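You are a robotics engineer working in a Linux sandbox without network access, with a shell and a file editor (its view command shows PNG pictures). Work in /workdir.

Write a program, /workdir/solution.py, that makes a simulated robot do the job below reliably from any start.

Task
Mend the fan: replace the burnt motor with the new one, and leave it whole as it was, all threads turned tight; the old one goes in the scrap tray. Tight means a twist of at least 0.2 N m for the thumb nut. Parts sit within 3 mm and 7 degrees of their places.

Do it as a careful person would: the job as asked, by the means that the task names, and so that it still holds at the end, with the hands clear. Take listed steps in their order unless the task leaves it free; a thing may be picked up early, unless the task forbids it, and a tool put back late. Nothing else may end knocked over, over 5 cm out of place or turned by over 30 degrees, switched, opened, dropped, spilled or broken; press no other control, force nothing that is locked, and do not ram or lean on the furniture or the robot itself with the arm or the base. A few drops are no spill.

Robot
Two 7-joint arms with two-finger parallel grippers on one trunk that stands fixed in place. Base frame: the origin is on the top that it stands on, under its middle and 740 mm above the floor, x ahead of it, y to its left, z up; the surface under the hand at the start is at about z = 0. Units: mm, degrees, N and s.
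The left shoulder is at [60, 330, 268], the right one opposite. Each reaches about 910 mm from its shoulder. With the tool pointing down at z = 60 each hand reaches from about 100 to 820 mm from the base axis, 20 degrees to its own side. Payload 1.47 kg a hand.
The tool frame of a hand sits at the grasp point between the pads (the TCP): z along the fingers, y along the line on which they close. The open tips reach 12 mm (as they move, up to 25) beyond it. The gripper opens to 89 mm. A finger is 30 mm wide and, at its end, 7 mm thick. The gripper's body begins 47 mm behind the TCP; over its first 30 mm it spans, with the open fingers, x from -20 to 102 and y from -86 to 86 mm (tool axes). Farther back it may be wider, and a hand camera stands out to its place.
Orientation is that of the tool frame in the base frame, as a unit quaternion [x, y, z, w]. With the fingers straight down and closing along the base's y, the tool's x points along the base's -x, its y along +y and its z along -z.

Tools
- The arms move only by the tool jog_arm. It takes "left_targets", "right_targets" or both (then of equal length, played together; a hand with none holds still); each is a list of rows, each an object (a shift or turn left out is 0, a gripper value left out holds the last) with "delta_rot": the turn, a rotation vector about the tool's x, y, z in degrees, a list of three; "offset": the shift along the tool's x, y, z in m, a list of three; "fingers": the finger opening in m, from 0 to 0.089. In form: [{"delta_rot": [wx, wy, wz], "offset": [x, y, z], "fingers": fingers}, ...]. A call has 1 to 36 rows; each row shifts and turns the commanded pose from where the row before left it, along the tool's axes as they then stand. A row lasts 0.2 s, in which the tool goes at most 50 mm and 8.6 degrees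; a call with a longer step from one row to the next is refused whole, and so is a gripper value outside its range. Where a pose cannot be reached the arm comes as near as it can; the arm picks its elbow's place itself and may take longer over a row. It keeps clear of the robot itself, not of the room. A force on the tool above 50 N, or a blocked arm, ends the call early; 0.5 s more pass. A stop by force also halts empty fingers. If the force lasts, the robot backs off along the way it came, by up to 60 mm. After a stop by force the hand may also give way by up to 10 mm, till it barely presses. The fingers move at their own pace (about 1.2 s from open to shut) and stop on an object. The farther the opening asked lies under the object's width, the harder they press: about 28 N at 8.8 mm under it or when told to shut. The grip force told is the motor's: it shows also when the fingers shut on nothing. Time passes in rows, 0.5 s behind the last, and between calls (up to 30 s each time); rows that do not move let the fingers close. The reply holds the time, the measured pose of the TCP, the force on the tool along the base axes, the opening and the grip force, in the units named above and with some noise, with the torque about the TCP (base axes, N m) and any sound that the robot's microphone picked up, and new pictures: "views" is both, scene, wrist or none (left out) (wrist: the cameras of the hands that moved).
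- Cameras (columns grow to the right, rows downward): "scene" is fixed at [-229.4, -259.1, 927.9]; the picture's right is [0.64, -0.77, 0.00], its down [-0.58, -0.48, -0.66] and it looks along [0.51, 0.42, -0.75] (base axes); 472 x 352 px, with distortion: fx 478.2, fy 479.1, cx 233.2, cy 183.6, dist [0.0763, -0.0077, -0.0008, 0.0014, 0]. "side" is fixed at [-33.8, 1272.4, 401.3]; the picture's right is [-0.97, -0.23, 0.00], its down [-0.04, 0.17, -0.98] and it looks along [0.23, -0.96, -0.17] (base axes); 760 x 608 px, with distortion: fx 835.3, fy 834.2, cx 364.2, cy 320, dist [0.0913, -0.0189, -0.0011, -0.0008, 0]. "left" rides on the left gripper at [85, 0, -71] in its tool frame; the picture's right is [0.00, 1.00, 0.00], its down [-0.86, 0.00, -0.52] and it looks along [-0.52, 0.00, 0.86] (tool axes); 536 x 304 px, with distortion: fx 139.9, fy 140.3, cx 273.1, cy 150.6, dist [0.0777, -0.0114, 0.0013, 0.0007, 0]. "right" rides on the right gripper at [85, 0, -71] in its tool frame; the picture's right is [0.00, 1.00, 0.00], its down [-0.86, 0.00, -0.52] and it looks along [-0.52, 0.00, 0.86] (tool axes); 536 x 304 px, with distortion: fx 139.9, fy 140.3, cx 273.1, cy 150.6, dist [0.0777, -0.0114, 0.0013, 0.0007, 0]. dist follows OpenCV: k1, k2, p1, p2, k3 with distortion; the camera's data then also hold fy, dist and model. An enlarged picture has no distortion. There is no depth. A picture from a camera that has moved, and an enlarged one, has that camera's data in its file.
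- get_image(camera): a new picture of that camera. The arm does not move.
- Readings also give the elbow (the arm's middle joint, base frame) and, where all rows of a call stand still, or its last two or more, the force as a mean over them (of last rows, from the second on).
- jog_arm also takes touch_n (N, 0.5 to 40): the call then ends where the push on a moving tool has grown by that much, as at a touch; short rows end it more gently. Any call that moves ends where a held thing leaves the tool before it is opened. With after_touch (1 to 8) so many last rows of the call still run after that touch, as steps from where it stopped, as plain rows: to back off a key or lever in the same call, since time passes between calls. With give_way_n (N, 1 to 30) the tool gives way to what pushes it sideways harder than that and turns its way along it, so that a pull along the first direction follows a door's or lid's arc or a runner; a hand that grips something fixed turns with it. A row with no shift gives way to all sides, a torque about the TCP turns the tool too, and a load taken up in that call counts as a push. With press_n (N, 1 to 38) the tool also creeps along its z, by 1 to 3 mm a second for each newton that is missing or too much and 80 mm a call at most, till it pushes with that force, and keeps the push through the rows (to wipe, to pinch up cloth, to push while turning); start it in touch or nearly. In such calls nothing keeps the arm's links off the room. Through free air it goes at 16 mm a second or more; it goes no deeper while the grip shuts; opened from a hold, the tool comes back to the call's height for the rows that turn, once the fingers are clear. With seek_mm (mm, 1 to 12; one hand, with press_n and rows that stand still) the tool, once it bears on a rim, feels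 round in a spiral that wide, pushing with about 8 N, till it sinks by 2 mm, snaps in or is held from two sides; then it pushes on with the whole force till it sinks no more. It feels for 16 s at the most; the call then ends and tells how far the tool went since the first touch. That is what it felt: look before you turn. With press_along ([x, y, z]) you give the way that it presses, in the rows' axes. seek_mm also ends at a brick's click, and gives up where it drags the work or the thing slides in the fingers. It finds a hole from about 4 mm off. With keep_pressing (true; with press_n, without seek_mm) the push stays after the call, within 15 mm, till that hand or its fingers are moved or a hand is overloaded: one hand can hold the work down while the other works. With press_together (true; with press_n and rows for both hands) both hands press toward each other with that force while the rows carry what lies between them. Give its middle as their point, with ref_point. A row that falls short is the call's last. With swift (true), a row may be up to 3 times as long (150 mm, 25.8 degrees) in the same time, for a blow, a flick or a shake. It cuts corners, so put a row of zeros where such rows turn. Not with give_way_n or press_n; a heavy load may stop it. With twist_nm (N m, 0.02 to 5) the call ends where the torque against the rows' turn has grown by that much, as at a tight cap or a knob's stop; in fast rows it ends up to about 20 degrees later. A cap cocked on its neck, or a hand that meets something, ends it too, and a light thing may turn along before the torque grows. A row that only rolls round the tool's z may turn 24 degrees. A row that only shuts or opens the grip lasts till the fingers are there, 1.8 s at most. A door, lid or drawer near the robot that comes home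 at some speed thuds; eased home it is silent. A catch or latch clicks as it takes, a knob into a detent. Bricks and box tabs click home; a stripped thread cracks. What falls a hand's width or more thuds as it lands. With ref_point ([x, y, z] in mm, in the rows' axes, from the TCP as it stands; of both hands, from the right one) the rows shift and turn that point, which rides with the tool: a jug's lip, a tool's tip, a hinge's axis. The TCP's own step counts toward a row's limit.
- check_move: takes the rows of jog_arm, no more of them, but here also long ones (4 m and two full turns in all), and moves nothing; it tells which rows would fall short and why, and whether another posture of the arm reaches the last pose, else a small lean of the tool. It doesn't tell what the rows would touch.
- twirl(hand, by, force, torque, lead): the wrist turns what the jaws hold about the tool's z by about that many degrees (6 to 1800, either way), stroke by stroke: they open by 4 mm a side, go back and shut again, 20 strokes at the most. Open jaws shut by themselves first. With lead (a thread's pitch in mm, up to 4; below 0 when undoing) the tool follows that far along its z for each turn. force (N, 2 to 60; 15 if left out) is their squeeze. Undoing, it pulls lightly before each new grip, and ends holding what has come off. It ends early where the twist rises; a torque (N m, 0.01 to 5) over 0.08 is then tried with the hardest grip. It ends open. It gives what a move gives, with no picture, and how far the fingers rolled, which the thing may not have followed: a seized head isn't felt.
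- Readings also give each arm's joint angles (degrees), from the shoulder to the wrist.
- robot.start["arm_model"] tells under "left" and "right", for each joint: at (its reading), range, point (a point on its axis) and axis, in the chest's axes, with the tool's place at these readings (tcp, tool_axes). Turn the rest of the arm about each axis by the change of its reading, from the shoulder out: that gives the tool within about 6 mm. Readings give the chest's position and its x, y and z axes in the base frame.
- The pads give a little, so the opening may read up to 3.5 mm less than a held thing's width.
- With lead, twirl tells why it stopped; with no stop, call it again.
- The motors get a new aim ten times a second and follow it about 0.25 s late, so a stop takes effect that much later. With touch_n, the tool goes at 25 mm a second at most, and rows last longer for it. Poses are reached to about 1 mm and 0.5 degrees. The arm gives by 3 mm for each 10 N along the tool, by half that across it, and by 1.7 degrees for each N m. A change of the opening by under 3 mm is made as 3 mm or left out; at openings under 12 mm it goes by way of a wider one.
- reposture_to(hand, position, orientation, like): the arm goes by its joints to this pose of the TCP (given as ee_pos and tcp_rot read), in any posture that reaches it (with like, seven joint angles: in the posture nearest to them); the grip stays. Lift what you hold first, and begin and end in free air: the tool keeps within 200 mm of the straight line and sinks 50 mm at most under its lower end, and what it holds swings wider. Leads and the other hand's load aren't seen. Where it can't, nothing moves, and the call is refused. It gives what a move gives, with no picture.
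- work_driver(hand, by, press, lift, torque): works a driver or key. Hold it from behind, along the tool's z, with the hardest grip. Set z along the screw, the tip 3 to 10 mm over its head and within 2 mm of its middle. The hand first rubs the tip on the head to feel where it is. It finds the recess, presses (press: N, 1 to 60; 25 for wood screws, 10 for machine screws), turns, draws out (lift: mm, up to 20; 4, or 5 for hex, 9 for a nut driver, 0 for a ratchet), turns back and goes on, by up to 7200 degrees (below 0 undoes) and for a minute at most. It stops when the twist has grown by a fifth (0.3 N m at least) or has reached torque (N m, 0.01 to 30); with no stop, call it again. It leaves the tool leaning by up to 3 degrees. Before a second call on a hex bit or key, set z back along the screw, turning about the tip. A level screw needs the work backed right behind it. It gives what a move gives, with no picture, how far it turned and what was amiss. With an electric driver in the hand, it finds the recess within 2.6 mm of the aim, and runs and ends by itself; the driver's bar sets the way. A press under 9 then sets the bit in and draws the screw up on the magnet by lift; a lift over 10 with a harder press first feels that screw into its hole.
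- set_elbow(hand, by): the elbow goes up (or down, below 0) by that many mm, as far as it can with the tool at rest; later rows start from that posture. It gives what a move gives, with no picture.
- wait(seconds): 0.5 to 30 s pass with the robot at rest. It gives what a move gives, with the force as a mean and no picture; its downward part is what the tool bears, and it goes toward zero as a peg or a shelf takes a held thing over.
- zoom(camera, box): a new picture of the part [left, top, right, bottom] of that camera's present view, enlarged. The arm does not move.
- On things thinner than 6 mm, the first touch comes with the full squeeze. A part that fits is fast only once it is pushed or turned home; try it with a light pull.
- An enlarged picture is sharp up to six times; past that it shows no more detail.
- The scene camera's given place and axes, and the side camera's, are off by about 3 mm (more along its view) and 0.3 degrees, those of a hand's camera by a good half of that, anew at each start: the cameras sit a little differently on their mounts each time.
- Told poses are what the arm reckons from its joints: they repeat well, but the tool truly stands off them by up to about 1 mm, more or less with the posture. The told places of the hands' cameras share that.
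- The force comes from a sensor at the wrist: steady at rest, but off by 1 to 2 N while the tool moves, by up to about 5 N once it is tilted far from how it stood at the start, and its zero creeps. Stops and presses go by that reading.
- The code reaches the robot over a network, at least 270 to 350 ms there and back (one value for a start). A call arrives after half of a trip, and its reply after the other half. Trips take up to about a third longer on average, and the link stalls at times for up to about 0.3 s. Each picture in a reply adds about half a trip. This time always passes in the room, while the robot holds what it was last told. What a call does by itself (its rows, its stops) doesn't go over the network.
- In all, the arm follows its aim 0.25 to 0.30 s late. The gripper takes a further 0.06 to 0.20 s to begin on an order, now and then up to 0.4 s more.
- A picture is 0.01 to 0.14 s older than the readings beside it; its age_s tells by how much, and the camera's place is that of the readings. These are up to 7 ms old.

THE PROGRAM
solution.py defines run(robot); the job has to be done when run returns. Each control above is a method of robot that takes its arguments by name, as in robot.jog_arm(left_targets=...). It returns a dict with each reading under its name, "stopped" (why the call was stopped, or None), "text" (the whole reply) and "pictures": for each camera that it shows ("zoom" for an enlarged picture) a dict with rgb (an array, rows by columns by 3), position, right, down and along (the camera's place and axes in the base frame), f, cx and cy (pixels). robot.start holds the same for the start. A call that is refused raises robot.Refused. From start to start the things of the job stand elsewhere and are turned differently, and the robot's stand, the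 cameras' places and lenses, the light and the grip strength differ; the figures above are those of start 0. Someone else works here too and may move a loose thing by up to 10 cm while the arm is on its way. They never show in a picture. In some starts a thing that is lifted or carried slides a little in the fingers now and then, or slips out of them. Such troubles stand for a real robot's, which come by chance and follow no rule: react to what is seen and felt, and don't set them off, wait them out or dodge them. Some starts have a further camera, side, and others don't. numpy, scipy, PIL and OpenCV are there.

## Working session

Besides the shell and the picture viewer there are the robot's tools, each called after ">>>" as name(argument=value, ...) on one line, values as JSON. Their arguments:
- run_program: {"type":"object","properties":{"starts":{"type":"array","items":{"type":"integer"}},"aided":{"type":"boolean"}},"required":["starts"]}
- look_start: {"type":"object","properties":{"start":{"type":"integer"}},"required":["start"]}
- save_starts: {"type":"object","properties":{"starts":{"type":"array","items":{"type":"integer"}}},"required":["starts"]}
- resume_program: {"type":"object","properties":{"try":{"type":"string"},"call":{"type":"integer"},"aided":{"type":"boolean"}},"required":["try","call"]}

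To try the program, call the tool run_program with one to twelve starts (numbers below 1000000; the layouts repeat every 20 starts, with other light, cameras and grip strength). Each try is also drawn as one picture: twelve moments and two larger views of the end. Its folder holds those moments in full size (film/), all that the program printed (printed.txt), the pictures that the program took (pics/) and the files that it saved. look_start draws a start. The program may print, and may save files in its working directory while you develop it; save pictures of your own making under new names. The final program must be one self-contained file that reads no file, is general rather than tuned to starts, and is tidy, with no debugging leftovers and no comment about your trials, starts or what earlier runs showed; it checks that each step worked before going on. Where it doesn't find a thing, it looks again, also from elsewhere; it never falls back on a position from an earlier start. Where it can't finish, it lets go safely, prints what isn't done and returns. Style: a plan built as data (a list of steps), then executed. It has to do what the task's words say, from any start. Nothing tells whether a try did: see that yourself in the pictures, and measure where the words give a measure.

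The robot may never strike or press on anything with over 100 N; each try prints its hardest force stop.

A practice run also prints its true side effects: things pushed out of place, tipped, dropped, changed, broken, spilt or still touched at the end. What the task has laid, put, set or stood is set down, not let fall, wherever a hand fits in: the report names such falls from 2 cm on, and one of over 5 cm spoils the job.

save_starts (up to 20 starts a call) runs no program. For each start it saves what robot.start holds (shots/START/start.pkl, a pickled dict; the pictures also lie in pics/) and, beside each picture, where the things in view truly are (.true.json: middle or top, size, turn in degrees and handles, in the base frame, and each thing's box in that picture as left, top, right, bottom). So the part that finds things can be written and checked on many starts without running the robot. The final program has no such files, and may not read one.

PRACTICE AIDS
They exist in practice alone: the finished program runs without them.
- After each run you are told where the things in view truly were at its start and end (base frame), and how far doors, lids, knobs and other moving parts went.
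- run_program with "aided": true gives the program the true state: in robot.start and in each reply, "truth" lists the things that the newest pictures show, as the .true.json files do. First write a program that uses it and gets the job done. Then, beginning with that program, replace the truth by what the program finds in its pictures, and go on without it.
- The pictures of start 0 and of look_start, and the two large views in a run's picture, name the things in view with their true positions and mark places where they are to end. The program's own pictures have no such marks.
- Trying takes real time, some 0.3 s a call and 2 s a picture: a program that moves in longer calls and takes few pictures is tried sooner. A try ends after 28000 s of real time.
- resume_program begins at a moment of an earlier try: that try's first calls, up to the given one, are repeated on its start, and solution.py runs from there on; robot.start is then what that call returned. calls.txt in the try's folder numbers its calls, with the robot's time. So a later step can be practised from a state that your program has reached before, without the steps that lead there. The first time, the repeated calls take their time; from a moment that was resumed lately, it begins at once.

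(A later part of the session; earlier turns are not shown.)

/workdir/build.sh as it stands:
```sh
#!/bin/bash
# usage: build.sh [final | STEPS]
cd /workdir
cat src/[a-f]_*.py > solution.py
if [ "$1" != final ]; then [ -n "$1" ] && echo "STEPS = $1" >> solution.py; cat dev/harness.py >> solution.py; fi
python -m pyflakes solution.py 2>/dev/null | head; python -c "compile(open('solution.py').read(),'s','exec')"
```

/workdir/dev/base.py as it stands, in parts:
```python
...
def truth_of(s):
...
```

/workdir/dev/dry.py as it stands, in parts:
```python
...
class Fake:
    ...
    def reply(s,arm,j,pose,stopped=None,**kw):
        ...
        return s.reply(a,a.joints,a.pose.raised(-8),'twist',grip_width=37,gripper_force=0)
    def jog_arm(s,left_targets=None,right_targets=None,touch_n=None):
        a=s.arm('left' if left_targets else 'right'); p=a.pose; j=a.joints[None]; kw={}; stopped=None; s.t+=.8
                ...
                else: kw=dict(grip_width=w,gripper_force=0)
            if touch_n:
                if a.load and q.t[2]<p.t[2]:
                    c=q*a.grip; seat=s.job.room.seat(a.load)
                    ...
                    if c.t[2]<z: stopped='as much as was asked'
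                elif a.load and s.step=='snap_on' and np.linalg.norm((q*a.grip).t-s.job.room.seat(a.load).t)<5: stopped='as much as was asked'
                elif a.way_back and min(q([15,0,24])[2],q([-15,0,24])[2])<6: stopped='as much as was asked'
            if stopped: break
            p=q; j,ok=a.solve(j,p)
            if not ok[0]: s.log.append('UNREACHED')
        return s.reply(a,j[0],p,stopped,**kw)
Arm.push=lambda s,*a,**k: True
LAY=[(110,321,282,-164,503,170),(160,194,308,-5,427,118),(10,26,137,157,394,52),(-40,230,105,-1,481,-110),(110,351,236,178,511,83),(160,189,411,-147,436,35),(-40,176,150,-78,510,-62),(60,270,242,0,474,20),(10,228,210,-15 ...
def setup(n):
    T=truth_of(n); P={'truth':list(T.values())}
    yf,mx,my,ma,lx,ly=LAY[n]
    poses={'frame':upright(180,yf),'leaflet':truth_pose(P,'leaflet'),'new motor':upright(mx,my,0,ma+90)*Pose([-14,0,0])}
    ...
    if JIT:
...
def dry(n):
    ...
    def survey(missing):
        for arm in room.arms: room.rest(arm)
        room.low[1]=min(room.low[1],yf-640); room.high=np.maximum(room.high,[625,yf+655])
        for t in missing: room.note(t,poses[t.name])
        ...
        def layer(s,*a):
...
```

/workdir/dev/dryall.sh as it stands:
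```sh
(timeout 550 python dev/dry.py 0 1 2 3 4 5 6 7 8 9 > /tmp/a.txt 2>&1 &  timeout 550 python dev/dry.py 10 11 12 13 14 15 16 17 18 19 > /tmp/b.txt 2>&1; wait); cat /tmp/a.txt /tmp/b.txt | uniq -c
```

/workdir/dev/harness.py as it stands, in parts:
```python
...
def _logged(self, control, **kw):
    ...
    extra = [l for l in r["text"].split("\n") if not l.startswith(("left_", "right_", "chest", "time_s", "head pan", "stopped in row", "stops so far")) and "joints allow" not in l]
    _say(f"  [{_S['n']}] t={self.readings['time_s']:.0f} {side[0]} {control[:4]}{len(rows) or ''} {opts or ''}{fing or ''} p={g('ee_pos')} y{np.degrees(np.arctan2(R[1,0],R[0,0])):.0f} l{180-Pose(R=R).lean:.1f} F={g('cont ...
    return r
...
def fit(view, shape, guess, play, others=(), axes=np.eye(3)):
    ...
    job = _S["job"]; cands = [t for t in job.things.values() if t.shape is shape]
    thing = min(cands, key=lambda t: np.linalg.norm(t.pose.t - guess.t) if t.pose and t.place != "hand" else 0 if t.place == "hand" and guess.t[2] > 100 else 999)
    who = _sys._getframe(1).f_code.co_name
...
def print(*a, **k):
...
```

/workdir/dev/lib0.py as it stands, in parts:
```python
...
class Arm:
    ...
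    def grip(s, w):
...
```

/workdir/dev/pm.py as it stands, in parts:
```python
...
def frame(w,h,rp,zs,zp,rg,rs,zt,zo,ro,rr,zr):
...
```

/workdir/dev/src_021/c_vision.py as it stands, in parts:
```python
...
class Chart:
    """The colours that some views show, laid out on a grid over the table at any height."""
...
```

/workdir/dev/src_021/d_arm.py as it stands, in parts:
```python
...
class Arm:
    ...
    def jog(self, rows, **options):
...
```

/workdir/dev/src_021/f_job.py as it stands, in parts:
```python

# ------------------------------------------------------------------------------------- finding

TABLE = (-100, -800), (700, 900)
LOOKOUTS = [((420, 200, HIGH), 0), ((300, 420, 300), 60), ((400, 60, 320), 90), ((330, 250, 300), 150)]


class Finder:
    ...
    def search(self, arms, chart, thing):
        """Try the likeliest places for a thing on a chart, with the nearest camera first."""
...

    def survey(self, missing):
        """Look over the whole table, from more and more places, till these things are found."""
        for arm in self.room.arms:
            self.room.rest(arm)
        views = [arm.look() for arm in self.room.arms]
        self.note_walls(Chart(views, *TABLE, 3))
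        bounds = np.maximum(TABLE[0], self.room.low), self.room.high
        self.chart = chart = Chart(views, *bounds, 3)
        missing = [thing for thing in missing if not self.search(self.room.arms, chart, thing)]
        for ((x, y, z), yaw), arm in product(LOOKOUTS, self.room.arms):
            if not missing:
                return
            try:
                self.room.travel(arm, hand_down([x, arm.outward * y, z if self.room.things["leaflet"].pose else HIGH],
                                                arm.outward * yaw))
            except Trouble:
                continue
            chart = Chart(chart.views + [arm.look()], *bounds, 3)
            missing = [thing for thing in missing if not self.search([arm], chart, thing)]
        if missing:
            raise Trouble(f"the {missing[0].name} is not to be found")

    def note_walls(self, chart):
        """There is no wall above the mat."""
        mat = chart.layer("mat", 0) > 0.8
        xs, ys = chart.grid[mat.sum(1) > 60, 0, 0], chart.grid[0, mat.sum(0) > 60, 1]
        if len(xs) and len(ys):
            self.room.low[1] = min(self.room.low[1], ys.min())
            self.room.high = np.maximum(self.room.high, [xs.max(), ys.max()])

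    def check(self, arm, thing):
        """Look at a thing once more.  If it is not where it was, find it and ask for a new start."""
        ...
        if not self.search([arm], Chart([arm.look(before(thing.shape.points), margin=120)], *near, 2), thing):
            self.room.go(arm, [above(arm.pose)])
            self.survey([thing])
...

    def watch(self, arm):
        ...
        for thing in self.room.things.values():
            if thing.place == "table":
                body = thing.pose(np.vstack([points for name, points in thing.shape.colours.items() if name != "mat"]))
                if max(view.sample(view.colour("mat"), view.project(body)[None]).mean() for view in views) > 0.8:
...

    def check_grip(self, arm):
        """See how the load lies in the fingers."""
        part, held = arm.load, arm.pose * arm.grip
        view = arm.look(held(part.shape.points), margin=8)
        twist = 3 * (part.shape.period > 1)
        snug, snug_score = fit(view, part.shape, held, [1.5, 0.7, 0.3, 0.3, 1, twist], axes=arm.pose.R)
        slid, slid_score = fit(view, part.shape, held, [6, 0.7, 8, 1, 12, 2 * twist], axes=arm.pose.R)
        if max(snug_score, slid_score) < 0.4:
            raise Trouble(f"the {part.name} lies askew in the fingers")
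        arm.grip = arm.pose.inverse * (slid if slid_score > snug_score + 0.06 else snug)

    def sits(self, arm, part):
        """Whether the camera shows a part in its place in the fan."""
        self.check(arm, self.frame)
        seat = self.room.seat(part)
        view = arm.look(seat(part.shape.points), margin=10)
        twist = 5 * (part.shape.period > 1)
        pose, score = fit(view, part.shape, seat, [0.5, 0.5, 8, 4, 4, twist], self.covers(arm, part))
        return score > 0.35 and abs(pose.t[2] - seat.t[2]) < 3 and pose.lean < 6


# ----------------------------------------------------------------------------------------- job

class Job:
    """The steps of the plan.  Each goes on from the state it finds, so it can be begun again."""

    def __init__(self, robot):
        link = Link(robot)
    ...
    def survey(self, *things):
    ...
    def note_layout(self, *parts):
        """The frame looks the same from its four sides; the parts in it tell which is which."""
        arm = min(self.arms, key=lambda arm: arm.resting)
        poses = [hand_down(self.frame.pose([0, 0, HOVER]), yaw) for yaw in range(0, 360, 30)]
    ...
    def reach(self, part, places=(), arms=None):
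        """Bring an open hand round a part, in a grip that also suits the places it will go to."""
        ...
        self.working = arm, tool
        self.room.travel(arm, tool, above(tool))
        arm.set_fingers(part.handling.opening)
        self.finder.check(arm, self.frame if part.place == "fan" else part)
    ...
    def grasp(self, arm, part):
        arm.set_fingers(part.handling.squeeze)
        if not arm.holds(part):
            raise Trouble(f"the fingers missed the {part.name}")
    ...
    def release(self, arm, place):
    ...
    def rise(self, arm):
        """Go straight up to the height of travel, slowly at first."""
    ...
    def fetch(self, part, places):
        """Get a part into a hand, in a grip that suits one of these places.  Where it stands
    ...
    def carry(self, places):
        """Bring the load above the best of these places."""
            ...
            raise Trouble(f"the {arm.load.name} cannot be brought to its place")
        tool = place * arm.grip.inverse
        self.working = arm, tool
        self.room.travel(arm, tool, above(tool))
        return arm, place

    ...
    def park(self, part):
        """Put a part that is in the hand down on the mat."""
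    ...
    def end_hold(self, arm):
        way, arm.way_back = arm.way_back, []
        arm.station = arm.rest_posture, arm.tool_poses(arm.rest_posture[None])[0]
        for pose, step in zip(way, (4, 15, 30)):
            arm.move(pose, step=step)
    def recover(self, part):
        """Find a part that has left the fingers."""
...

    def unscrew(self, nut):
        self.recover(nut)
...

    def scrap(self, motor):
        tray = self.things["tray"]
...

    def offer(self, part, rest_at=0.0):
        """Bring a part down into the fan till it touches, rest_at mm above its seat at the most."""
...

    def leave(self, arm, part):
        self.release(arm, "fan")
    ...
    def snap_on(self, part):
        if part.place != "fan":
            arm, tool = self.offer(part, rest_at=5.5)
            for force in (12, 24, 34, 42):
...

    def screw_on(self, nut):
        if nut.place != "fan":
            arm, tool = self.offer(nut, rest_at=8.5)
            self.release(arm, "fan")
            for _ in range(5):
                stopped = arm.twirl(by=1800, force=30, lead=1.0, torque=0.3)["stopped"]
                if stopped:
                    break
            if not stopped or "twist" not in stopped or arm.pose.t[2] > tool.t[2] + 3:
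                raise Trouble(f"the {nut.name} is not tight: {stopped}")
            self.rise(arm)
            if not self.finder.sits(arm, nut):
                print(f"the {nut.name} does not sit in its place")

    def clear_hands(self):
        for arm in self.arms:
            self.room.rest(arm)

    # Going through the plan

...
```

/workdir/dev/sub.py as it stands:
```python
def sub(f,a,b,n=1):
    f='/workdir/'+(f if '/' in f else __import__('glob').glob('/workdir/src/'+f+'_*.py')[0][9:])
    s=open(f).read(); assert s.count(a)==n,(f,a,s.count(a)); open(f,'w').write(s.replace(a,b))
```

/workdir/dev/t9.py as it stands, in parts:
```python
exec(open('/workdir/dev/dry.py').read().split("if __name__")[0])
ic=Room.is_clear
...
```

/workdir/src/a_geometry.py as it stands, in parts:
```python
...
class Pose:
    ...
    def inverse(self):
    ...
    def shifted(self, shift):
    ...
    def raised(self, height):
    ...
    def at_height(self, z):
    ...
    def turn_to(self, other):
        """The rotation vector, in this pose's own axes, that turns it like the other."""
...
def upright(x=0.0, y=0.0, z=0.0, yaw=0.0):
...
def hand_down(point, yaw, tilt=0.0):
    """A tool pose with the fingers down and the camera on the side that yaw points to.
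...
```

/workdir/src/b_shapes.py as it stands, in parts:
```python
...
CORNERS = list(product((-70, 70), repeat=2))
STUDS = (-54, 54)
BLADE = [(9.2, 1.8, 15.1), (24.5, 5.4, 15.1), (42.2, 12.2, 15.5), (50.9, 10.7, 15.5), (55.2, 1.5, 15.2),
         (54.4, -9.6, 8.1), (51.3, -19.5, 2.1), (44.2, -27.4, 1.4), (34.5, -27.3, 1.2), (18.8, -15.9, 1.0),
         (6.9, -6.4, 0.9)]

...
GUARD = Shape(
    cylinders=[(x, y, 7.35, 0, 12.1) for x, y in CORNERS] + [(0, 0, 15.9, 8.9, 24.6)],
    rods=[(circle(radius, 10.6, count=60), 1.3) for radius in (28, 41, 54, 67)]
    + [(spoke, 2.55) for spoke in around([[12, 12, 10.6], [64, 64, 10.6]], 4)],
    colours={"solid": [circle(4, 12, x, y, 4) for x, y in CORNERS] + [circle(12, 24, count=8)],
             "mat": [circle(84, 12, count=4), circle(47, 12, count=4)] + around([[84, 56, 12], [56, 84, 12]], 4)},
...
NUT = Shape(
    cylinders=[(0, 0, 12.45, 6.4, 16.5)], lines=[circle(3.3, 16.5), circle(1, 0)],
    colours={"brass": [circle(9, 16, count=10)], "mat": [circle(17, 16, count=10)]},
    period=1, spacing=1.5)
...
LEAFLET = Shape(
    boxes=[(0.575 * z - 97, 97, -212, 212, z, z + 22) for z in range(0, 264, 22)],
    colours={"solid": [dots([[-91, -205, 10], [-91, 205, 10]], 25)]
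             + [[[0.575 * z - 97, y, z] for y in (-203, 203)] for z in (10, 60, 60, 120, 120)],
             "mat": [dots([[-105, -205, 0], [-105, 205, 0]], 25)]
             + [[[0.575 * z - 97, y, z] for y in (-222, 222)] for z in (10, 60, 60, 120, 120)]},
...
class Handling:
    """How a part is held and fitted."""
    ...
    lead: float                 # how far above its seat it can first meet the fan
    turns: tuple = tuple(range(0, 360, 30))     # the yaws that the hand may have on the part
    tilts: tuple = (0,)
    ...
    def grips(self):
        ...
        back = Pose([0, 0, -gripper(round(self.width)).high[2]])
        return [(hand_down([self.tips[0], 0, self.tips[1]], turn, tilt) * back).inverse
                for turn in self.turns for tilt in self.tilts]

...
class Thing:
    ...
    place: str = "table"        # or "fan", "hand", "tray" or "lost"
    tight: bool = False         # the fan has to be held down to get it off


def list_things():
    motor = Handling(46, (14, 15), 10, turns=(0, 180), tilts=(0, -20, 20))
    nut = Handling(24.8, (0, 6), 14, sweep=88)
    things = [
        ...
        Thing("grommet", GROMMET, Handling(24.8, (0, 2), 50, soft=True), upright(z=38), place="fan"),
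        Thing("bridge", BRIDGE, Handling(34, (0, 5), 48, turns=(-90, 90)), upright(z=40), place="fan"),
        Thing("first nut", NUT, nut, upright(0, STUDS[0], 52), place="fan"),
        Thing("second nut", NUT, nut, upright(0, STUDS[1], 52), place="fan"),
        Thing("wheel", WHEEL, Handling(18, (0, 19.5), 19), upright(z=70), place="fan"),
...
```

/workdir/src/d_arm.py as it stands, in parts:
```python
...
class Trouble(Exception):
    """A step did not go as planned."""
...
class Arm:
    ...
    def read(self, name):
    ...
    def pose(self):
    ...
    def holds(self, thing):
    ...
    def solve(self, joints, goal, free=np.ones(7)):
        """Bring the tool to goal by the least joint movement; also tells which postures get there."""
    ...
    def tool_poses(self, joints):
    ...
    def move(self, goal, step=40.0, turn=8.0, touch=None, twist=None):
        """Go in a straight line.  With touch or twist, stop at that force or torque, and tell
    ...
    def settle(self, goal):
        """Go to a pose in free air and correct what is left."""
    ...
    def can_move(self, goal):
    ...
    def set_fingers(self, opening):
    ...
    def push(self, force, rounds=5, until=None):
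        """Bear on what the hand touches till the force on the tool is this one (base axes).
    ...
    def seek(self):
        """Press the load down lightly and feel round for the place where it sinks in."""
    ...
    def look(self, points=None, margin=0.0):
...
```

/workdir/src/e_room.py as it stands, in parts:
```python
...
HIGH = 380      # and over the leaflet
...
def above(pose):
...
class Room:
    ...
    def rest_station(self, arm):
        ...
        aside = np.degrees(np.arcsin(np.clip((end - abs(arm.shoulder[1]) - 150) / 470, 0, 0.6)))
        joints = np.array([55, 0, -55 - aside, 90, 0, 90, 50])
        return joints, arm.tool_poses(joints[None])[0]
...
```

View /workdir/pics/m.png

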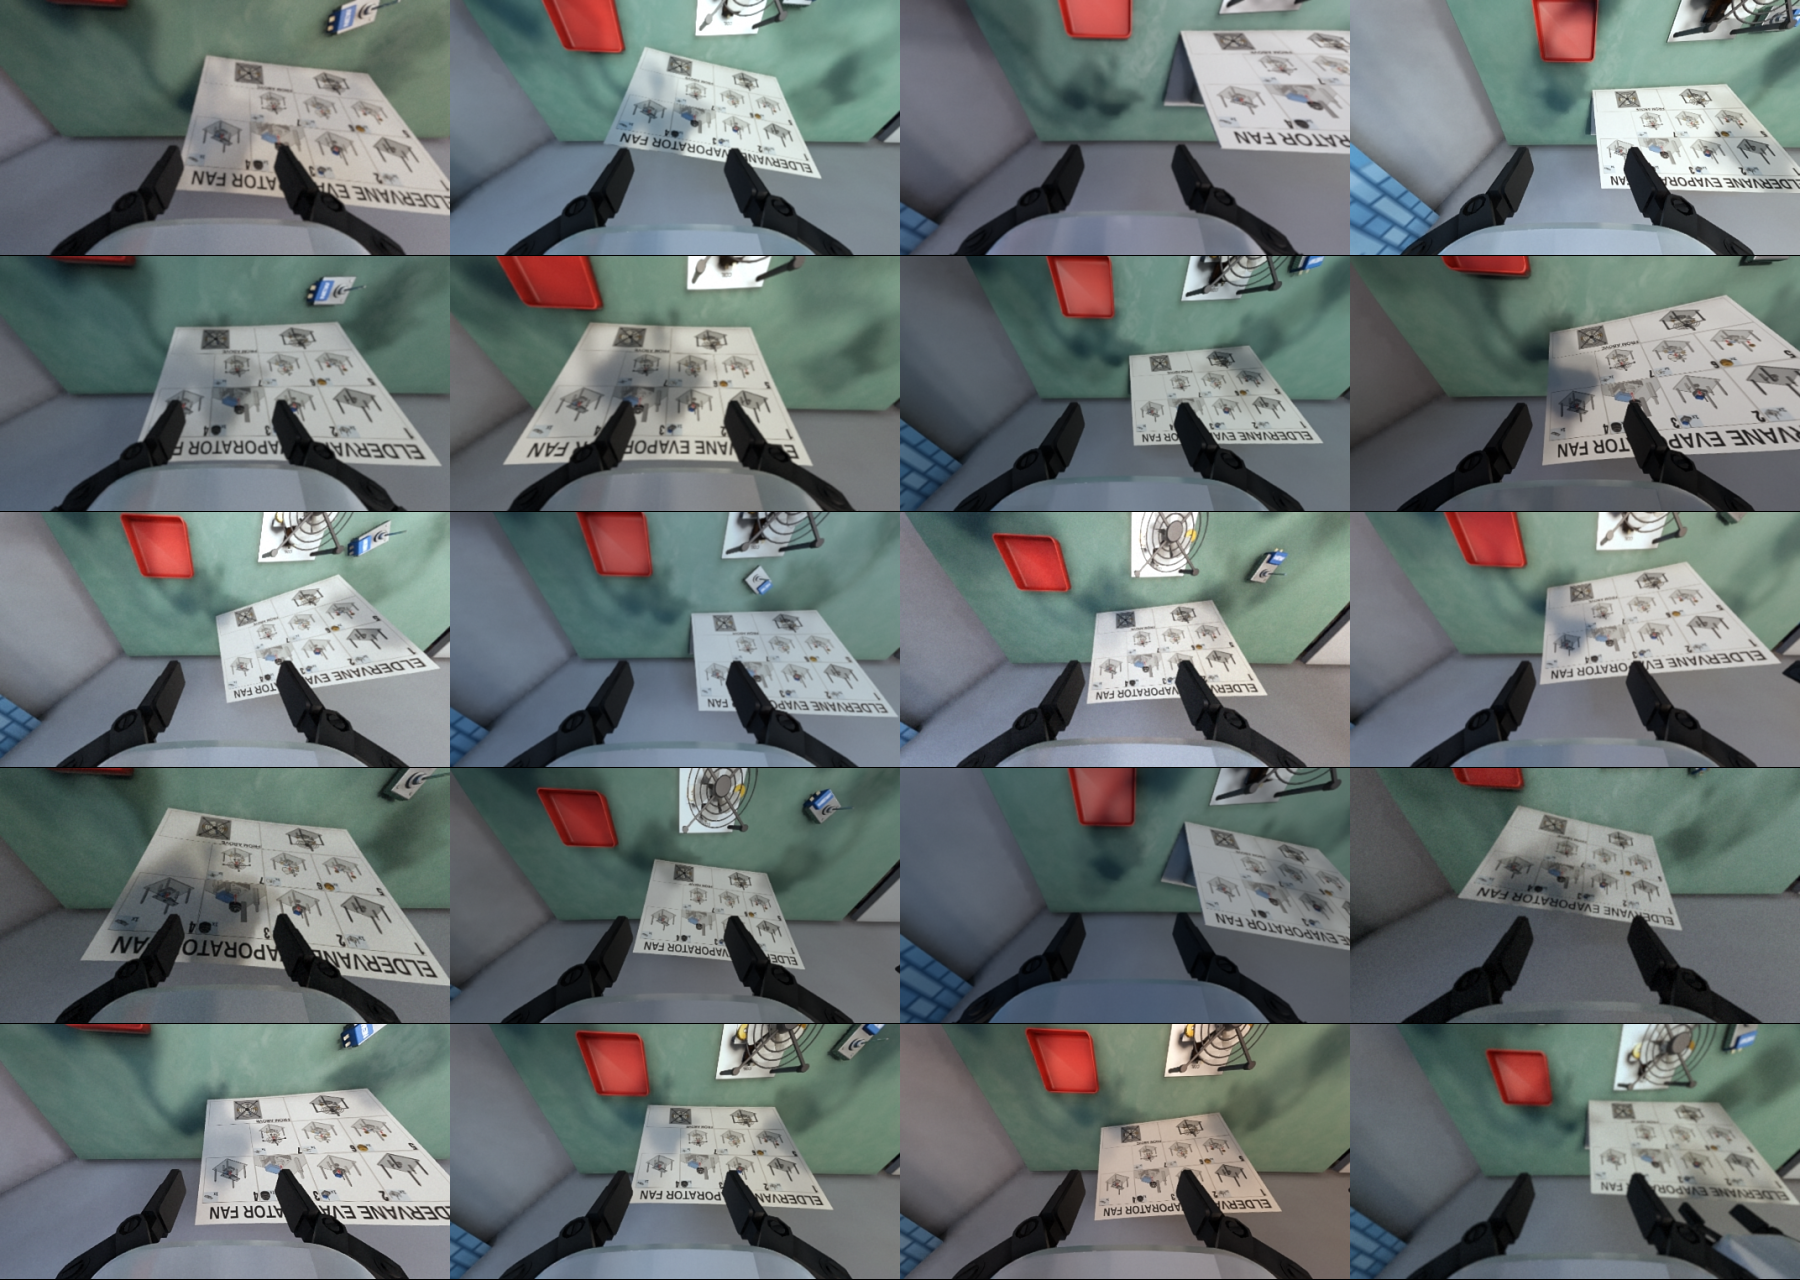

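```bash
cd /workdir && cat > /tmp/ed3.py <<'E'
exec(open('dev/sub.py').read())
s=open('src/f_job.py').read()
def cut(a,b,new):
    global s
    i=s.index(a); j=s.index(b,i); s=s[:i]+new+s[j:]
def rep(a,b,n=1):
    global s
    assert s.count(a)==n,(a,s.count(a)); s=s.replace(a,b)
rep('''LOOKOUTS = [((420, 200, HIGH), 0), ((300, 420, 300), 60), ((400, 60, 320), 90), ((330, 250, 300), 150)]
''','''# Where the left hand's camera overlooks the table, as (x, y, z, yaw); the right one's places lie opposite.
LOOKOUTS = [(425, 370, HIGH, 10), (420, 200, HIGH, 0), (300, 400, 300, 30), (400, 60, 320, 90), (330, 250, 300, 150)]
''')
cut('    def survey(self, missing)','    def check(self','''    def survey(self, missing):
        """Look over the whole table, from more and more places, till these things are found."""
        arms, views = [arm for arm in self.room.arms if not arm.way_back], []
        for rank, (x, y, z, yaw) in enumerate(LOOKOUTS):
            for arm in arms:
                arm.flipped = False
                lookout = hand_down([x, arm.outward * y, z if self.room.things["leaflet"].pose else HIGH], arm.outward * yaw)
                with suppress(Trouble):
                    (self.room.travel if rank else self.room.go)(arm, lookout)
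                if rank or arm is arms[-1]:
                    views += [each.look() for each in ([arm] if rank else arms)]
                    self.note_walls(Chart(views, *TABLE, 3))
                    self.chart = Chart(views[:], np.maximum(TABLE[0], self.room.low), self.room.high, 3)
                    missing = [thing for thing in missing if not self.search(arms, self.chart, thing)]
                    if not missing:
                        return
        raise Trouble(f"the {missing[0].name} is not to be found")

    def note_walls(self, chart):
        """There is no wall above the mat, as far as it reaches in one piece from before the robot."""
        _, patches = cv2.connectedComponents(cv2.morphologyEx(np.uint8(chart.layer("mat", 0) > 0.8), cv2.MORPH_OPEN,
                                                              np.ones((5, 5))))
        mat = (patches > 0) & np.isin(patches, patches[np.linalg.norm(chart.grid, axis=2) < 400])
        xs, ys = chart.grid[mat.sum(1) > 30, 0, 0], chart.grid[0, mat.sum(0) > 30, 1]
        if len(xs) and len(ys):
            self.room.low[1] = min(self.room.low[1], ys.min())
            self.room.high = np.maximum(self.room.high, [xs.max(), ys.max()])

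''')
rep('self.room.go(arm, [above(arm.pose)])','arm.move(above(arm.aim))')
rep('''            if thing.place == "table":
                body''','''            if thing.place == "table" and thing.shape is not LEAFLET:
                body''')
cut('    def check_grip','# ------------------------------------------------------','''    def check_grip(self, arm):
        """See whether the load has slid in the fingers, and if so, how it lies now."""
        part, held = arm.load, arm.pose * arm.grip
        if part.handling.soft:
            return
        view = arm.look(held(part.shape.points), margin=8)
        twist = 2 * (part.shape.period > 1)
        _, snug_score = fit(view, part.shape, held, [1, 0.7, 1, 0.5, 1, twist], axes=arm.pose.R)
        slid, slid_score = fit(view, part.shape, held, [6, 0.7, 8, 0.5, 12, twist], axes=arm.pose.R)
        if max(snug_score, slid_score) < 0.4:
            raise Trouble(f"the {part.name} lies askew in the fingers")
        change = np.linalg.norm(slid(part.shape.points) - held(part.shape.points), axis=1).mean()
        if slid_score > snug_score + 0.05 and change > 2:
            arm.grip = arm.pose.inverse * slid

    def sits(self, arm, part):
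        """Whether the camera shows a part in its place in the fan."""
        self.check(arm, self.frame)
        seat, covers = self.room.seat(part), self.covers(arm, part)
        view = arm.look(seat(part.shape.points), margin=10)
        twist = 3 * (part.shape.period > 1)
        _, seated = fit(view, part.shape, seat, [1, 1, 0.5, 0.5, 0.5, twist], covers)
        _, astray = fit(view, part.shape, seat.raised(5), [3, 3, 7, 6, 6, 2 * twist], covers)
        return seated > max(0.4, astray - 0.1)


''')
rep('''# ----------------------------------------------------------------------------------------- job
''','''# ------------------------------------------------------------------------------------- threads

THREAD = 6          # mm, and as many turns, from where a nut takes to where it is tight
TIGHT = 0.2         # N m


class Strokes:
    """A hand that stands round a thumb nut and turns it by strokes; sense is 1 to do it up, -1 to undo it."""

    def __init__(self, arm, nut, sense):
        self.arm, self.nut, self.sense = arm, nut, sense
        self.middle, self.idle_twist = arm.aim, arm.twist

    @property
    def rolled(self):
        return self.sense * self.middle.turn_to(self.arm.aim)[2]

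    def open_at(self, rolled):
        self.arm.set_fingers(self.nut.handling.opening)
        self.arm.move(self.arm.aim * upright(yaw=self.sense * (rolled - self.rolled)), turn=22)

    def regrip(self):
        self.open_at(-self.nut.handling.sweep)
        self.idle_twist = self.arm.twist
        self.arm.set_fingers(0)
        if not self.arm.holds(self.nut):
            raise Trouble(f"the fingers missed the {self.nut.name}")

    def turn(self, angle, pace, twist=None):
        """Turn the nut by that angle at the most, at pace degrees a row; tells whether the twist was felt."""
        if not self.arm.holds(self.nut) or self.rolled > self.nut.handling.sweep - 2:
            self.regrip()
        before = self.rolled
        angle = min(angle, self.nut.handling.sweep - before)
        felt = self.arm.move(self.arm.aim * upright(yaw=self.sense * angle), turn=pace, twist=twist)
        self.nut.turns += self.sense * (self.rolled - before) / 360
        return felt

    def undo(self):
        """Turn the nut till it is past the end of its thread.  It is eased wherever it turns hard."""
        hard = True
        for _ in range(4 * THREAD + 10):
            if self.nut.turns < -0.3:
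                return self.open_at(0)
            if hard:
                self.regrip()
                for _ in range(8): self.turn(5, 2); self.arm.jog([{}, {}])
                self.regrip()
            hard = self.turn(180, 8, twist=0.15)
        raise Trouble(f"the {self.nut.name} will not turn")

    def run_down(self):
        """Turn the nut till it bears, and tell whether that is at the far end of its thread."""
        while not self.turn(180, 8 if self.nut.turns < THREAD - 1 else 4, twist=0.1):
            if self.nut.turns > THREAD + 2:
                self.nut.turns = THREAD
                return False
        return self.nut.turns > THREAD - 1

    def tighten(self):
        """Turn on in small steps till the twist is well over what counts as tight, or the fingers slip."""
        for _ in range(3):
            self.regrip()
            twists = []
            while len(twists) < 16 and max(twists, default=0) < 1.35 * TIGHT:
                self.turn(3, 1.5)
                self.arm.jog([{}, {}])
                twists.append(self.arm.twist - self.idle_twist)
            if max(twists) > 1.15 * TIGHT:
                return self.arm.set_fingers(self.nut.handling.opening)
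        raise Trouble(f"the {self.nut.name} does not get tight")


# ----------------------------------------------------------------------------------------- job
''')
rep('arm = min(self.arms, key=lambda arm: arm.resting)','arm = min(self.arms, key=lambda arm: bool(arm.station))')
rep('''        self.room.travel(arm, tool, above(tool))
        arm.set_fingers(part.handling.opening)''','''        self.room.travel(arm, *self.room.way(part, part.pose, grip))
        arm.set_fingers(part.handling.opening)''')
rep('''        arm.set_fingers(part.handling.squeeze)
''','''        arm.grip = arm.grip.shifted((arm.pose.inverse(part.pose.t) - arm.grip.t) * [1, 0, 1])
        arm.set_fingers(0)
''')
rep('''        tool = place * arm.grip.inverse
        self.working = arm, tool
        self.room.travel(arm, tool, above(tool))
''','''        self.working = arm, place * arm.grip.inverse
        self.room.travel(arm, *self.room.way(arm.load, place, arm.grip))
''')
rep('''        arm.station = arm.rest_posture, arm.tool_poses(arm.rest_posture[None])[0]
''','')
cut('    def unscrew','    def scrap','''    def lift_off(self, arm, nut):
        """Undo the nut that a hand stands round, and lift it off its stud."""
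        Strokes(arm, nut, -1).undo()
        arm.move(arm.aim.raised(THREAD))
        nut.pose = nut.pose.raised(THREAD)
        self.grasp(arm, nut)
        if arm.move(arm.aim.raised(nut.handling.lead), step=1, touch=4):
            self.release(arm, "fan")
            nut.turns = 1
            raise Trouble(f"the {nut.name} is still on its thread")
        self.rise(arm)

    def unscrew(self, nut):
        self.recover(nut)
        if nut.place == "fan":
            self.lift_off(self.reach(nut), nut)
        if nut.place == "hand":
            self.park(nut)

''')
cut('    def offer','    def leave','''    def ease_in(self, arm, bottom):
        """Lower the load till the TCP is down at bottom.  Where it is held up, it is first pressed a little
        and left to slide in, and then moved round.  Tells whether it has got there."""
        idle, heights = arm.force, [np.inf]
        for _ in range(8):
            if not arm.move(arm.aim.at_height(bottom - 5), step=2, touch=4):
                break
            arm.push(idle + [0, 0, 8], rounds=3)
            heights.append(arm.pose.t[2])
            if heights[-1] < bottom + 2:
                arm.push(idle, rounds=2)
                return True
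            if heights[-1] > heights[-2] - 0.5:
                arm.seek()
                if arm.pose.t[2] > heights[-1] - 1:
                    break
            arm.push(idle, rounds=1)
        return False

    def offer(self, part, rest_at=0.0):
        """Bring a part down into the fan till it rests there, rest_at mm above its seat."""
        seats = [self.room.seat(part) * upright(yaw=yaw) for yaw in range(0, 360, 30 if part.handling.sweep else 360)]
        if part.place == "hand" and self.room.failures:
            self.park(part)
        self.fetch(part, seats)
        arm, seat = self.carry(seats)
        seat = self.frame.pose.inverse * seat
        for _ in range(2):
            self.finder.check(arm, self.frame)
            self.finder.check_grip(arm)
            tool = self.frame.pose * seat * arm.grip.inverse
            if not arm.can_move(tool):
                raise Trouble(f"the {arm.side} hand cannot go down into the fan")
            arm.settle(tool.raised(part.handling.lead + 12))
            if self.ease_in(arm, tool.t[2] + rest_at):
                return arm, tool
            self.rise(arm)
        raise Trouble(f"the {part.name} does not go into its place")

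''')
rep('arm, tool = self.offer(part, rest_at=5.5)','arm, _ = self.offer(part, rest_at=5.5)')
cut('    def screw_on','    def clear_hands','''    def screw_on(self, nut):
        if nut.place == "fan":
            arm = self.reach(nut)
        else:
            arm, tool = self.offer(nut, rest_at=THREAD)
            self.release(arm, "fan")
            arm.move(arm.aim.at_height(tool.t[2]), step=2)
            nut.turns = 0
        strokes = Strokes(arm, nut, 1)
        if not strokes.run_down():
            strokes.open_at(0)
            self.lift_off(arm, nut)
            raise Trouble(f"the {nut.name} has not taken its thread")
        strokes.tighten()
        self.rise(arm)
        if not self.finder.sits(arm, nut):
            print(f"the {nut.name} does not sit in its place")

''')
cut('    def clear_hands','    # Going through','''    def clear_hands(self):
        for arm in self.arms:
            self.room.rest(arm)

''')
open('src/f_job.py','w').write(s)
sub('b','''has to be held down to get it off
''','''has to be held down to get it off
    turns: float = 0.0          # how far a nut is on its thread
''')
sub('b','''        Thing("first nut", NUT, nut, upright(0, STUDS[0], 52), place="fan"),
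        Thing("second nut", NUT, nut, upright(0, STUDS[1], 52), place="fan"),''','''        Thing("first nut", NUT, nut, upright(0, STUDS[0], 52), place="fan", turns=THREAD),
        Thing("second nut", NUT, nut, upright(0, STUDS[1], 52), place="fan", turns=THREAD),''')
sub('f','''THREAD = 6          # mm, and as many turns, from where a nut takes to where it is tight
TIGHT = 0.2         # N m


''','')
sub('b','''STUDS = (-54, 54)
''','''STUDS = (-54, 54)
THREAD = 6          # mm, and as many turns, from where a nut takes to where it is tight
TIGHT = 0.2         # N m
''')
sub('b','''    turns: tuple = tuple(range(0, 360, 30))     # the yaws that the hand may have on the part''','''    yaws: tuple = tuple(range(0, 360, 30))      # that the hand may have on the part''')
sub('b','''self.tips[1]], turn, tilt) * back).inverse
                for turn in self.turns''','''self.tips[1]], yaw, tilt) * back).inverse
                for yaw in self.yaws''')
sub('b','turns=(0, 180)','yaws=(0, 180)'); sub('b','turns=(-90, 90)','yaws=(-90, 90)')
# harness
sub('dev/harness.py',''' w={g('grip_width')}''',''' T={g('ft_torque')[2]:.2f} w={g('grip_width')}''')
sub('dev/harness.py','''if t.pose and t.place != "hand" else 0''','''if t.pose and t.place != "hand" else 0''')
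# dry
sub('dev/dry.py','touch_n=None):','touch_n=None,twist_nm=None):')
sub('dev/dry.py','''            if touch_n:
''','''            if twist_nm and s.step=='screw_on' and s.part.turns>5.8 and abs(a.pose.turn_to(q)[2])>30: stopped='twist'
            if touch_n:
''')
sub('dev/dry.py','''            p=q; j,ok=a.solve(j,p)
''','''            p=q; j,ok=a.solve(j,p,np.array([1,1,.3,1,1,1,3]))
''')
sub('dev/dry.py','''        return s.reply(a,j[0],p,stopped,**kw)''','''        kw['ft_torque']=[0,0,.3*(kw.get('grip_width',a.opening)<30)]
        return s.reply(a,j[0],p,stopped,**kw)''')
sub('dev/dry.py','{NUT:8}','{NUT:6,GUARD:5}')
sub('dev/dry.py',"room.seat(a.load).t)<5: stopped","room.seat(a.load).t)<9: stopped")
sub('dev/dry.py','''        for arm in room.arms: room.rest(arm)
        room.low[1]=min(room.low[1],yf-640); room.high=np.maximum(room.high,[625,yf+655])''','''        for arm in room.arms: room.go(arm,hand_down([425,arm.outward*370,HIGH],arm.outward*10))
        room.low[1]=min(room.low[1],yf-646); room.high=np.maximum(room.high,[638,yf+648])''')
sub('dev/dry.py','yf,mx,my,ma,lx,ly=LAY[n]','yf,mx,my,ma,lx,ly=LAY[n%20]')
sub('dev/dry.py','T=truth_of(n);','T=truth_of(n%20);')
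E
python /tmp/ed3.py && ./build.sh && V=1 timeout 500 python dev/dry.py 0
```

```text
   survey ['leaflet', 'tray', 'frame', 'new motor'] [] 0.0
   calibrate ['frame'] [] 0.5
   take_off ['guard'] ['guar:l(320,460)'] 4.4
   note_yaw ['wheel'] ['guar:l(320,460)'] 0.3
   take_off ['wheel'] ['whee:r(194,-65)'] 0.4
   note_layout ['burnt motor', 'bridge', 'first nut', 'second nut'] ['burn:r'] 0.1
   unscrew ['first nut'] ['firs:r(320,103)'] 2.1
   unscrew ['second nut'] ['seco:r(320,40)'] 2.3
   take_off ['bridge'] ['brid:r(341,-107)'] 0.2
   take_off ['grommet'] ['grom:r(320,166)'] 0.2
   scrap ['burnt motor'] ['burn:r(240,-250)'] 2.5
   put_in ['new motor'] ['new:r'] 0.6
   put_in ['grommet'] ['grom:r'] 0.6
   put_in ['bridge'] ['brid:r'] 0.3
   screw_on ['first nut'] ['firs:r'] 25.4
   screw_on ['second nut'] ['seco:r'] 22.6
   put_in ['wheel'] ['whee:r'] 0.9
   snap_on ['guard'] ['guar:l'] 0.8
   clear_hands [] ['guar:l'] 0.0
0 yf=110 motor=[317. 295.] sim=1128 cpu=64 hold:r(-30,-82,120,55) guar:l(320,460) whee:r(194,-65) burn:r firs:r(320,103) seco:r(320,40) brid:r(341,-107) grom:r(320,166) burn:r(240,-250) new:r grom:r brid:r firs:r seco:r whee:r guar:l []
```

```bash
cd /workdir && python - <<'E'
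exec(open('dev/sub.py').read())
sub('b','nut = Handling(24.8, (0, 6), 14, sweep=88)','nut = Handling(24.8, (0, 6), 14, yaws=(0, 60, 120, 180, 240, 300), sweep=88)')
sub('f','for yaw in range(0, 360, 30 if part.handling.sweep else 360)]','for yaw in (part.handling.yaws if part.handling.sweep else [0])]')
E
./build.sh; sed -i 's/timeout 550/timeout 1500/g' dev/dryall.sh; bash dev/dryall.sh
```

```text
      1 0 yf=110 motor=[317. 295.] sim=1128 cpu=28 hold:r(-30,-82,120,55) guar:l(320,460) whee:r(194,-65) burn:r firs:r(320,103) seco:r(320,40) brid:r(341,-107) grom:r(320,166) burn:r(240,-250) new:r grom:r brid:r firs:r seco:r whee:r guar:l []
      2 Beginning a step again: the right arm has no clear way
      1 1 yf=160 motor=[193. 294.] sim=1237 cpu=84 hold:r(-30,-82,120,55) guar:l(320,460) whee:r(173,-23) burn:r firs:r(362,-170) seco:r(425,-170) brid:r(404,-254) grom:r(509,-170) burn:r(240,-200) new:r grom:r brid:r firs:r seco:r whee:r guar:l ['UNREACHED']
      6 Beginning a step again: no hand can get at the new motor
      1 2 yf=10 motor=[ 31. 150.] sim=637 cpu=17 hold:r(-30,-82,120,55) guar:l(362,376) whee:l(173,-170) burn:l firs:l(236,145) seco:l(278,-212) brid:l(551,313) grom:l(173,145) burn:l(218,-350) FAIL put_in ['new motor'] no hand can get at the new motor ['UNREACHED']
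      6 Beginning a step again: the left arm has no clear way to its rest
      1 3 yf=-40 motor=[230.  91.] sim=95 cpu=5 hold:l(-39,76,75,38) FAIL take_off ['guard'] the left arm has no clear way to its rest ['LIMIT left [ 117.  -18. -105.  174.  263.  -21. -174.]', 'LIMIT left [ 119.  -16. -105.  174.  264.  -23. -175.]', 'LIMIT left [ 150.  -23. -114.  180.  324.  -26. -218.]', 'LIMIT left [ 151.  -24. -115.  180.  326.  -27. -220.]']
      1 4 yf=110 motor=[351. 250.] sim=1131 cpu=29 hold:r(76,39,-15,38) guar:l(341,418) whee:r(194,-65) burn:r firs:r(320,103) seco:r(320,40) brid:r(341,-86) grom:r(383,-191) burn:r(240,-250) new:r grom:r brid:r firs:r seco:r whee:r guar:l []
      1 5 yf=160 motor=[181. 423.] sim=1155 cpu=34 hold:r(-30,-82,120,55) guar:l(362,376) whee:r(173,-23) burn:r firs:r(278,19) seco:r(278,-44) brid:r(383,-275) grom:r(215,292) burn:r(218,-200) new:r grom:r brid:r firs:r seco:r whee:r guar:l ['UNREACHED']
      1 6 yf=-40 motor=[162. 147.] sim=1125 cpu=30 hold:r(71,-36,-0,38) guar:l(341,229) whee:l(173,-212) burn:l firs:l(320,-44) seco:l(320,19) brid:l(320,-170) grom:l(257,103) burn:r(240,-400) new:r grom:r brid:l firs:l seco:l whee:l guar:l []
      1 Beginning a step again: the left arm has no clear way to its rest
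      1 7 yf=60 motor=[270. 228.] sim=1156 cpu=31 hold:r(36,-71,-90,38) guar:l(362,355) whee:l(173,-128) burn:l firs:l(320,40) seco:r(320,-23) brid:r(320,-170) grom:r(341,-86) burn:l(240,-300) new:l grom:l brid:l firs:l seco:r whee:l guar:l ['UNREACHED']
      1 8 yf=10 motor=[221. 222.] sim=1162 cpu=30 hold:r(-30,-82,120,55) guar:l(362,355) whee:l(173,-170) burn:l firs:l(320,-44) seco:l(299,-107) brid:l(551,292) grom:l(278,-170) burn:l(218,-350) new:r grom:l brid:l firs:l seco:l whee:l guar:l []
      1 9 yf=60 motor=[314.  80.] sim=1164 cpu=27 hold:r(36,-71,-90,38) guar:l(341,397) whee:l(173,-128) burn:l firs:l(320,-2) seco:r(299,-65) brid:r(173,208) grom:r(362,-44) burn:l(240,-300) new:l grom:l brid:r firs:r seco:r whee:l guar:l []
      1 10 yf=60 motor=[265. 364.] sim=1202 cpu=30 hold:r(36,-71,-90,38) guar:l(404,397) whee:l(173,-128) burn:l firs:l(299,-65) seco:r(278,-128) brid:r(173,208) grom:r(320,-170) burn:l(240,-300) new:l grom:l brid:r firs:r seco:r whee:l guar:l ['UNREACHED']
      1 11 yf=60 motor=[196. 291.] sim=1207 cpu=26 hold:r(36,-71,-90,38) guar:l(362,376) whee:l(173,-128) burn:l firs:l(278,-86) seco:r(152,208) brid:r(404,-275) grom:r(299,-149) burn:l(240,-300) new:lF grom:l brid:r firs:l seco:r whee:l guar:l ['UNREACHED']
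      1 12 yf=60 motor=[324. 298.] sim=1175 cpu=28 hold:r(36,-71,-90,38) guar:l(404,397) whee:l(173,-128) burn:l firs:l(320,61) seco:r(320,-2) brid:r(173,208) grom:r(320,124) burn:l(240,-300) new:r grom:r brid:r firs:r seco:r whee:l guar:l ['UNREACHED']
      1 13 yf=60 motor=[220. 370.] sim=1177 cpu=30 hold:r(36,-71,-90,38) guar:l(362,418) whee:l(173,-128) burn:l firs:l(320,61) seco:r(320,124) brid:r(173,208) grom:r(278,-86) burn:l(240,-300) new:lF grom:l brid:r firs:r seco:r whee:l guar:l ['UNREACHED']
      1 14 yf=-140 motor=[ 67. 151.] sim=1180 cpu=26 hold:l(-30,82,-120,55) guar:r(215,61) whee:l(341,208) burn:l firs:l(446,187) seco:l(194,-275) brid:l(530,208) grom:l(446,250) burn:r(240,-500) new:l grom:l brid:l firs:l seco:l whee:l guar:l []
      1 15 yf=60 motor=[232. 200.] sim=1175 cpu=32 hold:r(36,-71,-90,38) guar:l(362,292) whee:l(173,-128) burn:l firs:l(320,61) seco:r(320,-2) brid:r(404,-359) grom:r(320,124) burn:l(240,-300) new:l grom:r brid:r firs:r seco:r whee:l guar:l []
      1 16 yf=110 motor=[286. 280.] sim=1130 cpu=29 hold:r(76,-39,15,38) guar:l(341,418) whee:r(194,-65) burn:r firs:r(320,103) seco:r(320,40) brid:r(341,-65) grom:r(278,-128) burn:r(240,-250) new:r grom:r brid:r firs:r seco:r whee:r guar:l []
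      1 17 yf=10 motor=[206. 237.] sim=1156 cpu=29 hold:r(-30,-82,120,55) guar:l(341,250) whee:l(173,-170) burn:l firs:l(278,-128) seco:l(467,208) brid:l(509,271) grom:l(278,-191) burn:l(218,-350) new:r grom:l brid:l firs:l seco:l whee:l guar:l []
      1 18 yf=10 motor=[ 50. 224.] sim=1142 cpu=35 hold:r(-30,-82,120,55) guar:l(320,229) whee:l(173,-170) burn:l firs:l(320,19) seco:l(320,-44) brid:l(299,-170) grom:l(467,250) burn:l(218,-350) new:r grom:l brid:l firs:l seco:l whee:l guar:r []
      1 19 yf=-40 motor=[130. 155.] sim=1202 cpu=27 hold:l(36,71,90,38) guar:r(425,-338) whee:r(383,-506) burn:r firs:l(152,-191) seco:l(236,103) brid:l(362,313) grom:l(215,-191) burn:l(240,-400) new:r grom:l brid:l firs:l seco:r whee:r guar:r ['UNREACHED']
```

```bash
cd /workdir && python - <<'E'
exec(open('dev/sub.py').read())
sub('dev/dry.py','''            p=q; j,ok=a.solve(j,p,np.array([1,1,.3,1,1,1,3]))
''','''            j=j+np.eye(7)[6]*row.get('delta_rot',[0,0,0])[2]*-a.outward
            p=q; j,ok=a.solve(j,p)
''')
sub('e','np.array([55, 0, -55 - aside, 90, 0, 90, 50])','np.array([100, 0, -100 - aside, 90, 0, 90, 50])')
E
bash dev/dryall.sh
```

```text
      1 0 yf=110 motor=[317. 295.] sim=1152 cpu=28 hold:r(-30,-82,120,55) guar:l(320,460) whee:r(194,-65) burn:r firs:r(320,103) seco:r(320,40) brid:r(341,-107) grom:r(320,166) burn:r(240,-250) new:r grom:r brid:r firs:r seco:r whee:r guar:l []
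      2 Beginning a step again: the right arm has no clear way
      1 1 yf=160 motor=[193. 294.] sim=1252 cpu=82 hold:r(-30,-82,120,55) guar:l(320,460) whee:r(173,-23) burn:r firs:r(362,-170) seco:r(425,-170) brid:r(404,-254) grom:r(509,-170) burn:r(240,-200) new:r grom:r brid:r firs:r seco:r whee:r guar:l []
      1 2 yf=10 motor=[ 31. 150.] sim=1222 cpu=28 hold:r(-30,-82,120,55) guar:l(362,376) whee:l(173,-170) burn:l firs:l(236,145) seco:l(278,-212) brid:l(551,313) grom:l(173,145) burn:l(218,-350) new:r grom:r brid:l firs:r seco:l whee:l guar:l []
      1 3 yf=-40 motor=[230.  91.] sim=1233 cpu=28 hold:l(-39,76,75,38) guar:r(425,-443) whee:r(131,166) burn:r firs:l(320,-44) seco:l(320,-107) brid:l(152,-191) grom:l(320,19) burn:r(240,-400) new:r grom:r brid:l firs:l seco:l whee:r guar:r []
      1 4 yf=110 motor=[351. 250.] sim=1152 cpu=25 hold:r(76,39,-15,38) guar:l(341,418) whee:r(194,-65) burn:r firs:r(320,103) seco:r(320,40) brid:r(341,-86) grom:r(383,-191) burn:r(240,-250) new:r grom:r brid:r firs:r seco:r whee:r guar:l []
      1 5 yf=160 motor=[181. 423.] sim=1167 cpu=34 hold:r(-30,-82,120,55) guar:l(362,376) whee:r(173,-23) burn:r firs:r(278,19) seco:r(278,-44) brid:r(383,-275) grom:r(215,292) burn:r(218,-200) new:r grom:r brid:r firs:r seco:r whee:r guar:l []
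      1 6 yf=-40 motor=[162. 147.] sim=1134 cpu=27 hold:r(71,-36,-0,38) guar:l(341,229) whee:l(173,-212) burn:l firs:l(320,-44) seco:l(320,19) brid:l(320,-170) grom:l(257,103) burn:r(240,-400) new:r grom:r brid:l firs:l seco:l whee:l guar:l []
      1 7 yf=60 motor=[270. 228.] sim=1187 cpu=27 hold:r(36,-71,-90,38) guar:l(362,355) whee:l(173,-128) burn:l firs:l(320,40) seco:r(320,-23) brid:r(320,-170) grom:r(341,-86) burn:l(240,-300) new:r grom:r brid:r firs:r seco:r whee:l guar:l []
      1 8 yf=10 motor=[221. 222.] sim=1177 cpu=26 hold:r(-30,-82,120,55) guar:l(362,355) whee:l(173,-170) burn:l firs:l(320,-44) seco:l(299,-107) brid:l(551,292) grom:l(278,-170) burn:l(218,-350) new:r grom:l brid:l firs:l seco:l whee:l guar:l []
      1 9 yf=60 motor=[314.  80.] sim=1182 cpu=22 hold:r(36,-71,-90,38) guar:l(341,397) whee:l(173,-128) burn:l firs:l(320,-2) seco:r(299,-65) brid:r(173,208) grom:r(362,-44) burn:l(240,-300) new:l grom:l brid:r firs:r seco:r whee:l guar:l []
      1 10 yf=60 motor=[265. 364.] sim=1235 cpu=31 hold:r(36,-71,-90,38) guar:l(404,397) whee:l(173,-128) burn:l firs:l(299,-65) seco:r(278,-128) brid:r(173,208) grom:r(320,-170) burn:l(240,-300) new:l grom:l brid:r firs:r seco:r whee:l guar:l []
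      1 11 yf=60 motor=[196. 291.] sim=1240 cpu=24 hold:r(36,-71,-90,38) guar:l(362,376) whee:l(173,-128) burn:l firs:l(278,-86) seco:r(152,208) brid:r(404,-275) grom:r(299,-149) burn:l(240,-300) new:lF grom:l brid:r firs:l seco:r whee:l guar:l []
      1 12 yf=60 motor=[324. 298.] sim=1196 cpu=24 hold:r(36,-71,-90,38) guar:l(404,397) whee:l(173,-128) burn:l firs:l(320,61) seco:r(320,-2) brid:r(173,208) grom:r(320,124) burn:l(240,-300) new:r grom:r brid:r firs:r seco:r whee:l guar:l []
      1 13 yf=60 motor=[220. 370.] sim=1201 cpu=26 hold:r(36,-71,-90,38) guar:l(362,418) whee:l(173,-128) burn:l firs:l(320,61) seco:r(320,124) brid:r(173,208) grom:r(278,-86) burn:l(240,-300) new:lF grom:l brid:r firs:r seco:r whee:l guar:l []
      1 14 yf=-140 motor=[ 67. 151.] sim=1226 cpu=22 hold:l(-30,82,-120,55) guar:r(215,61) whee:l(341,208) burn:l firs:l(446,187) seco:l(194,-275) brid:l(530,208) grom:l(446,250) burn:r(240,-500) new:r grom:l brid:l firs:l seco:l whee:l guar:l []
      1 15 yf=60 motor=[232. 200.] sim=1196 cpu=28 hold:r(36,-71,-90,38) guar:l(362,292) whee:l(173,-128) burn:l firs:l(320,61) seco:r(320,-2) brid:r(404,-359) grom:r(320,124) burn:l(240,-300) new:l grom:r brid:r firs:r seco:r whee:l guar:l []
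      1 16 yf=110 motor=[286. 280.] sim=1151 cpu=24 hold:r(76,-39,15,38) guar:l(341,418) whee:r(194,-65) burn:r firs:r(320,103) seco:r(320,40) brid:r(341,-65) grom:r(278,-128) burn:r(240,-250) new:r grom:r brid:r firs:r seco:r whee:r guar:l []
      1 17 yf=10 motor=[206. 237.] sim=1180 cpu=28 hold:r(-30,-82,120,55) guar:l(341,250) whee:l(173,-170) burn:l firs:l(278,-128) seco:l(467,208) brid:l(509,271) grom:l(278,-191) burn:l(218,-350) new:r grom:l brid:l firs:l seco:l whee:l guar:l []
      1 18 yf=10 motor=[ 50. 224.] sim=1163 cpu=35 hold:r(-30,-82,120,55) guar:l(320,229) whee:l(173,-170) burn:l firs:l(320,19) seco:l(320,-44) brid:l(299,-170) grom:l(467,250) burn:l(218,-350) new:r grom:l brid:l firs:l seco:l whee:l guar:r []
      1 19 yf=-40 motor=[130. 155.] sim=1256 cpu=26 hold:l(36,71,90,38) guar:r(425,-338) whee:r(383,-506) burn:r firs:l(152,-191) seco:l(236,103) brid:l(362,313) grom:l(215,-191) burn:l(240,-400) new:r grom:l brid:l firs:l seco:r whee:r guar:r []
```

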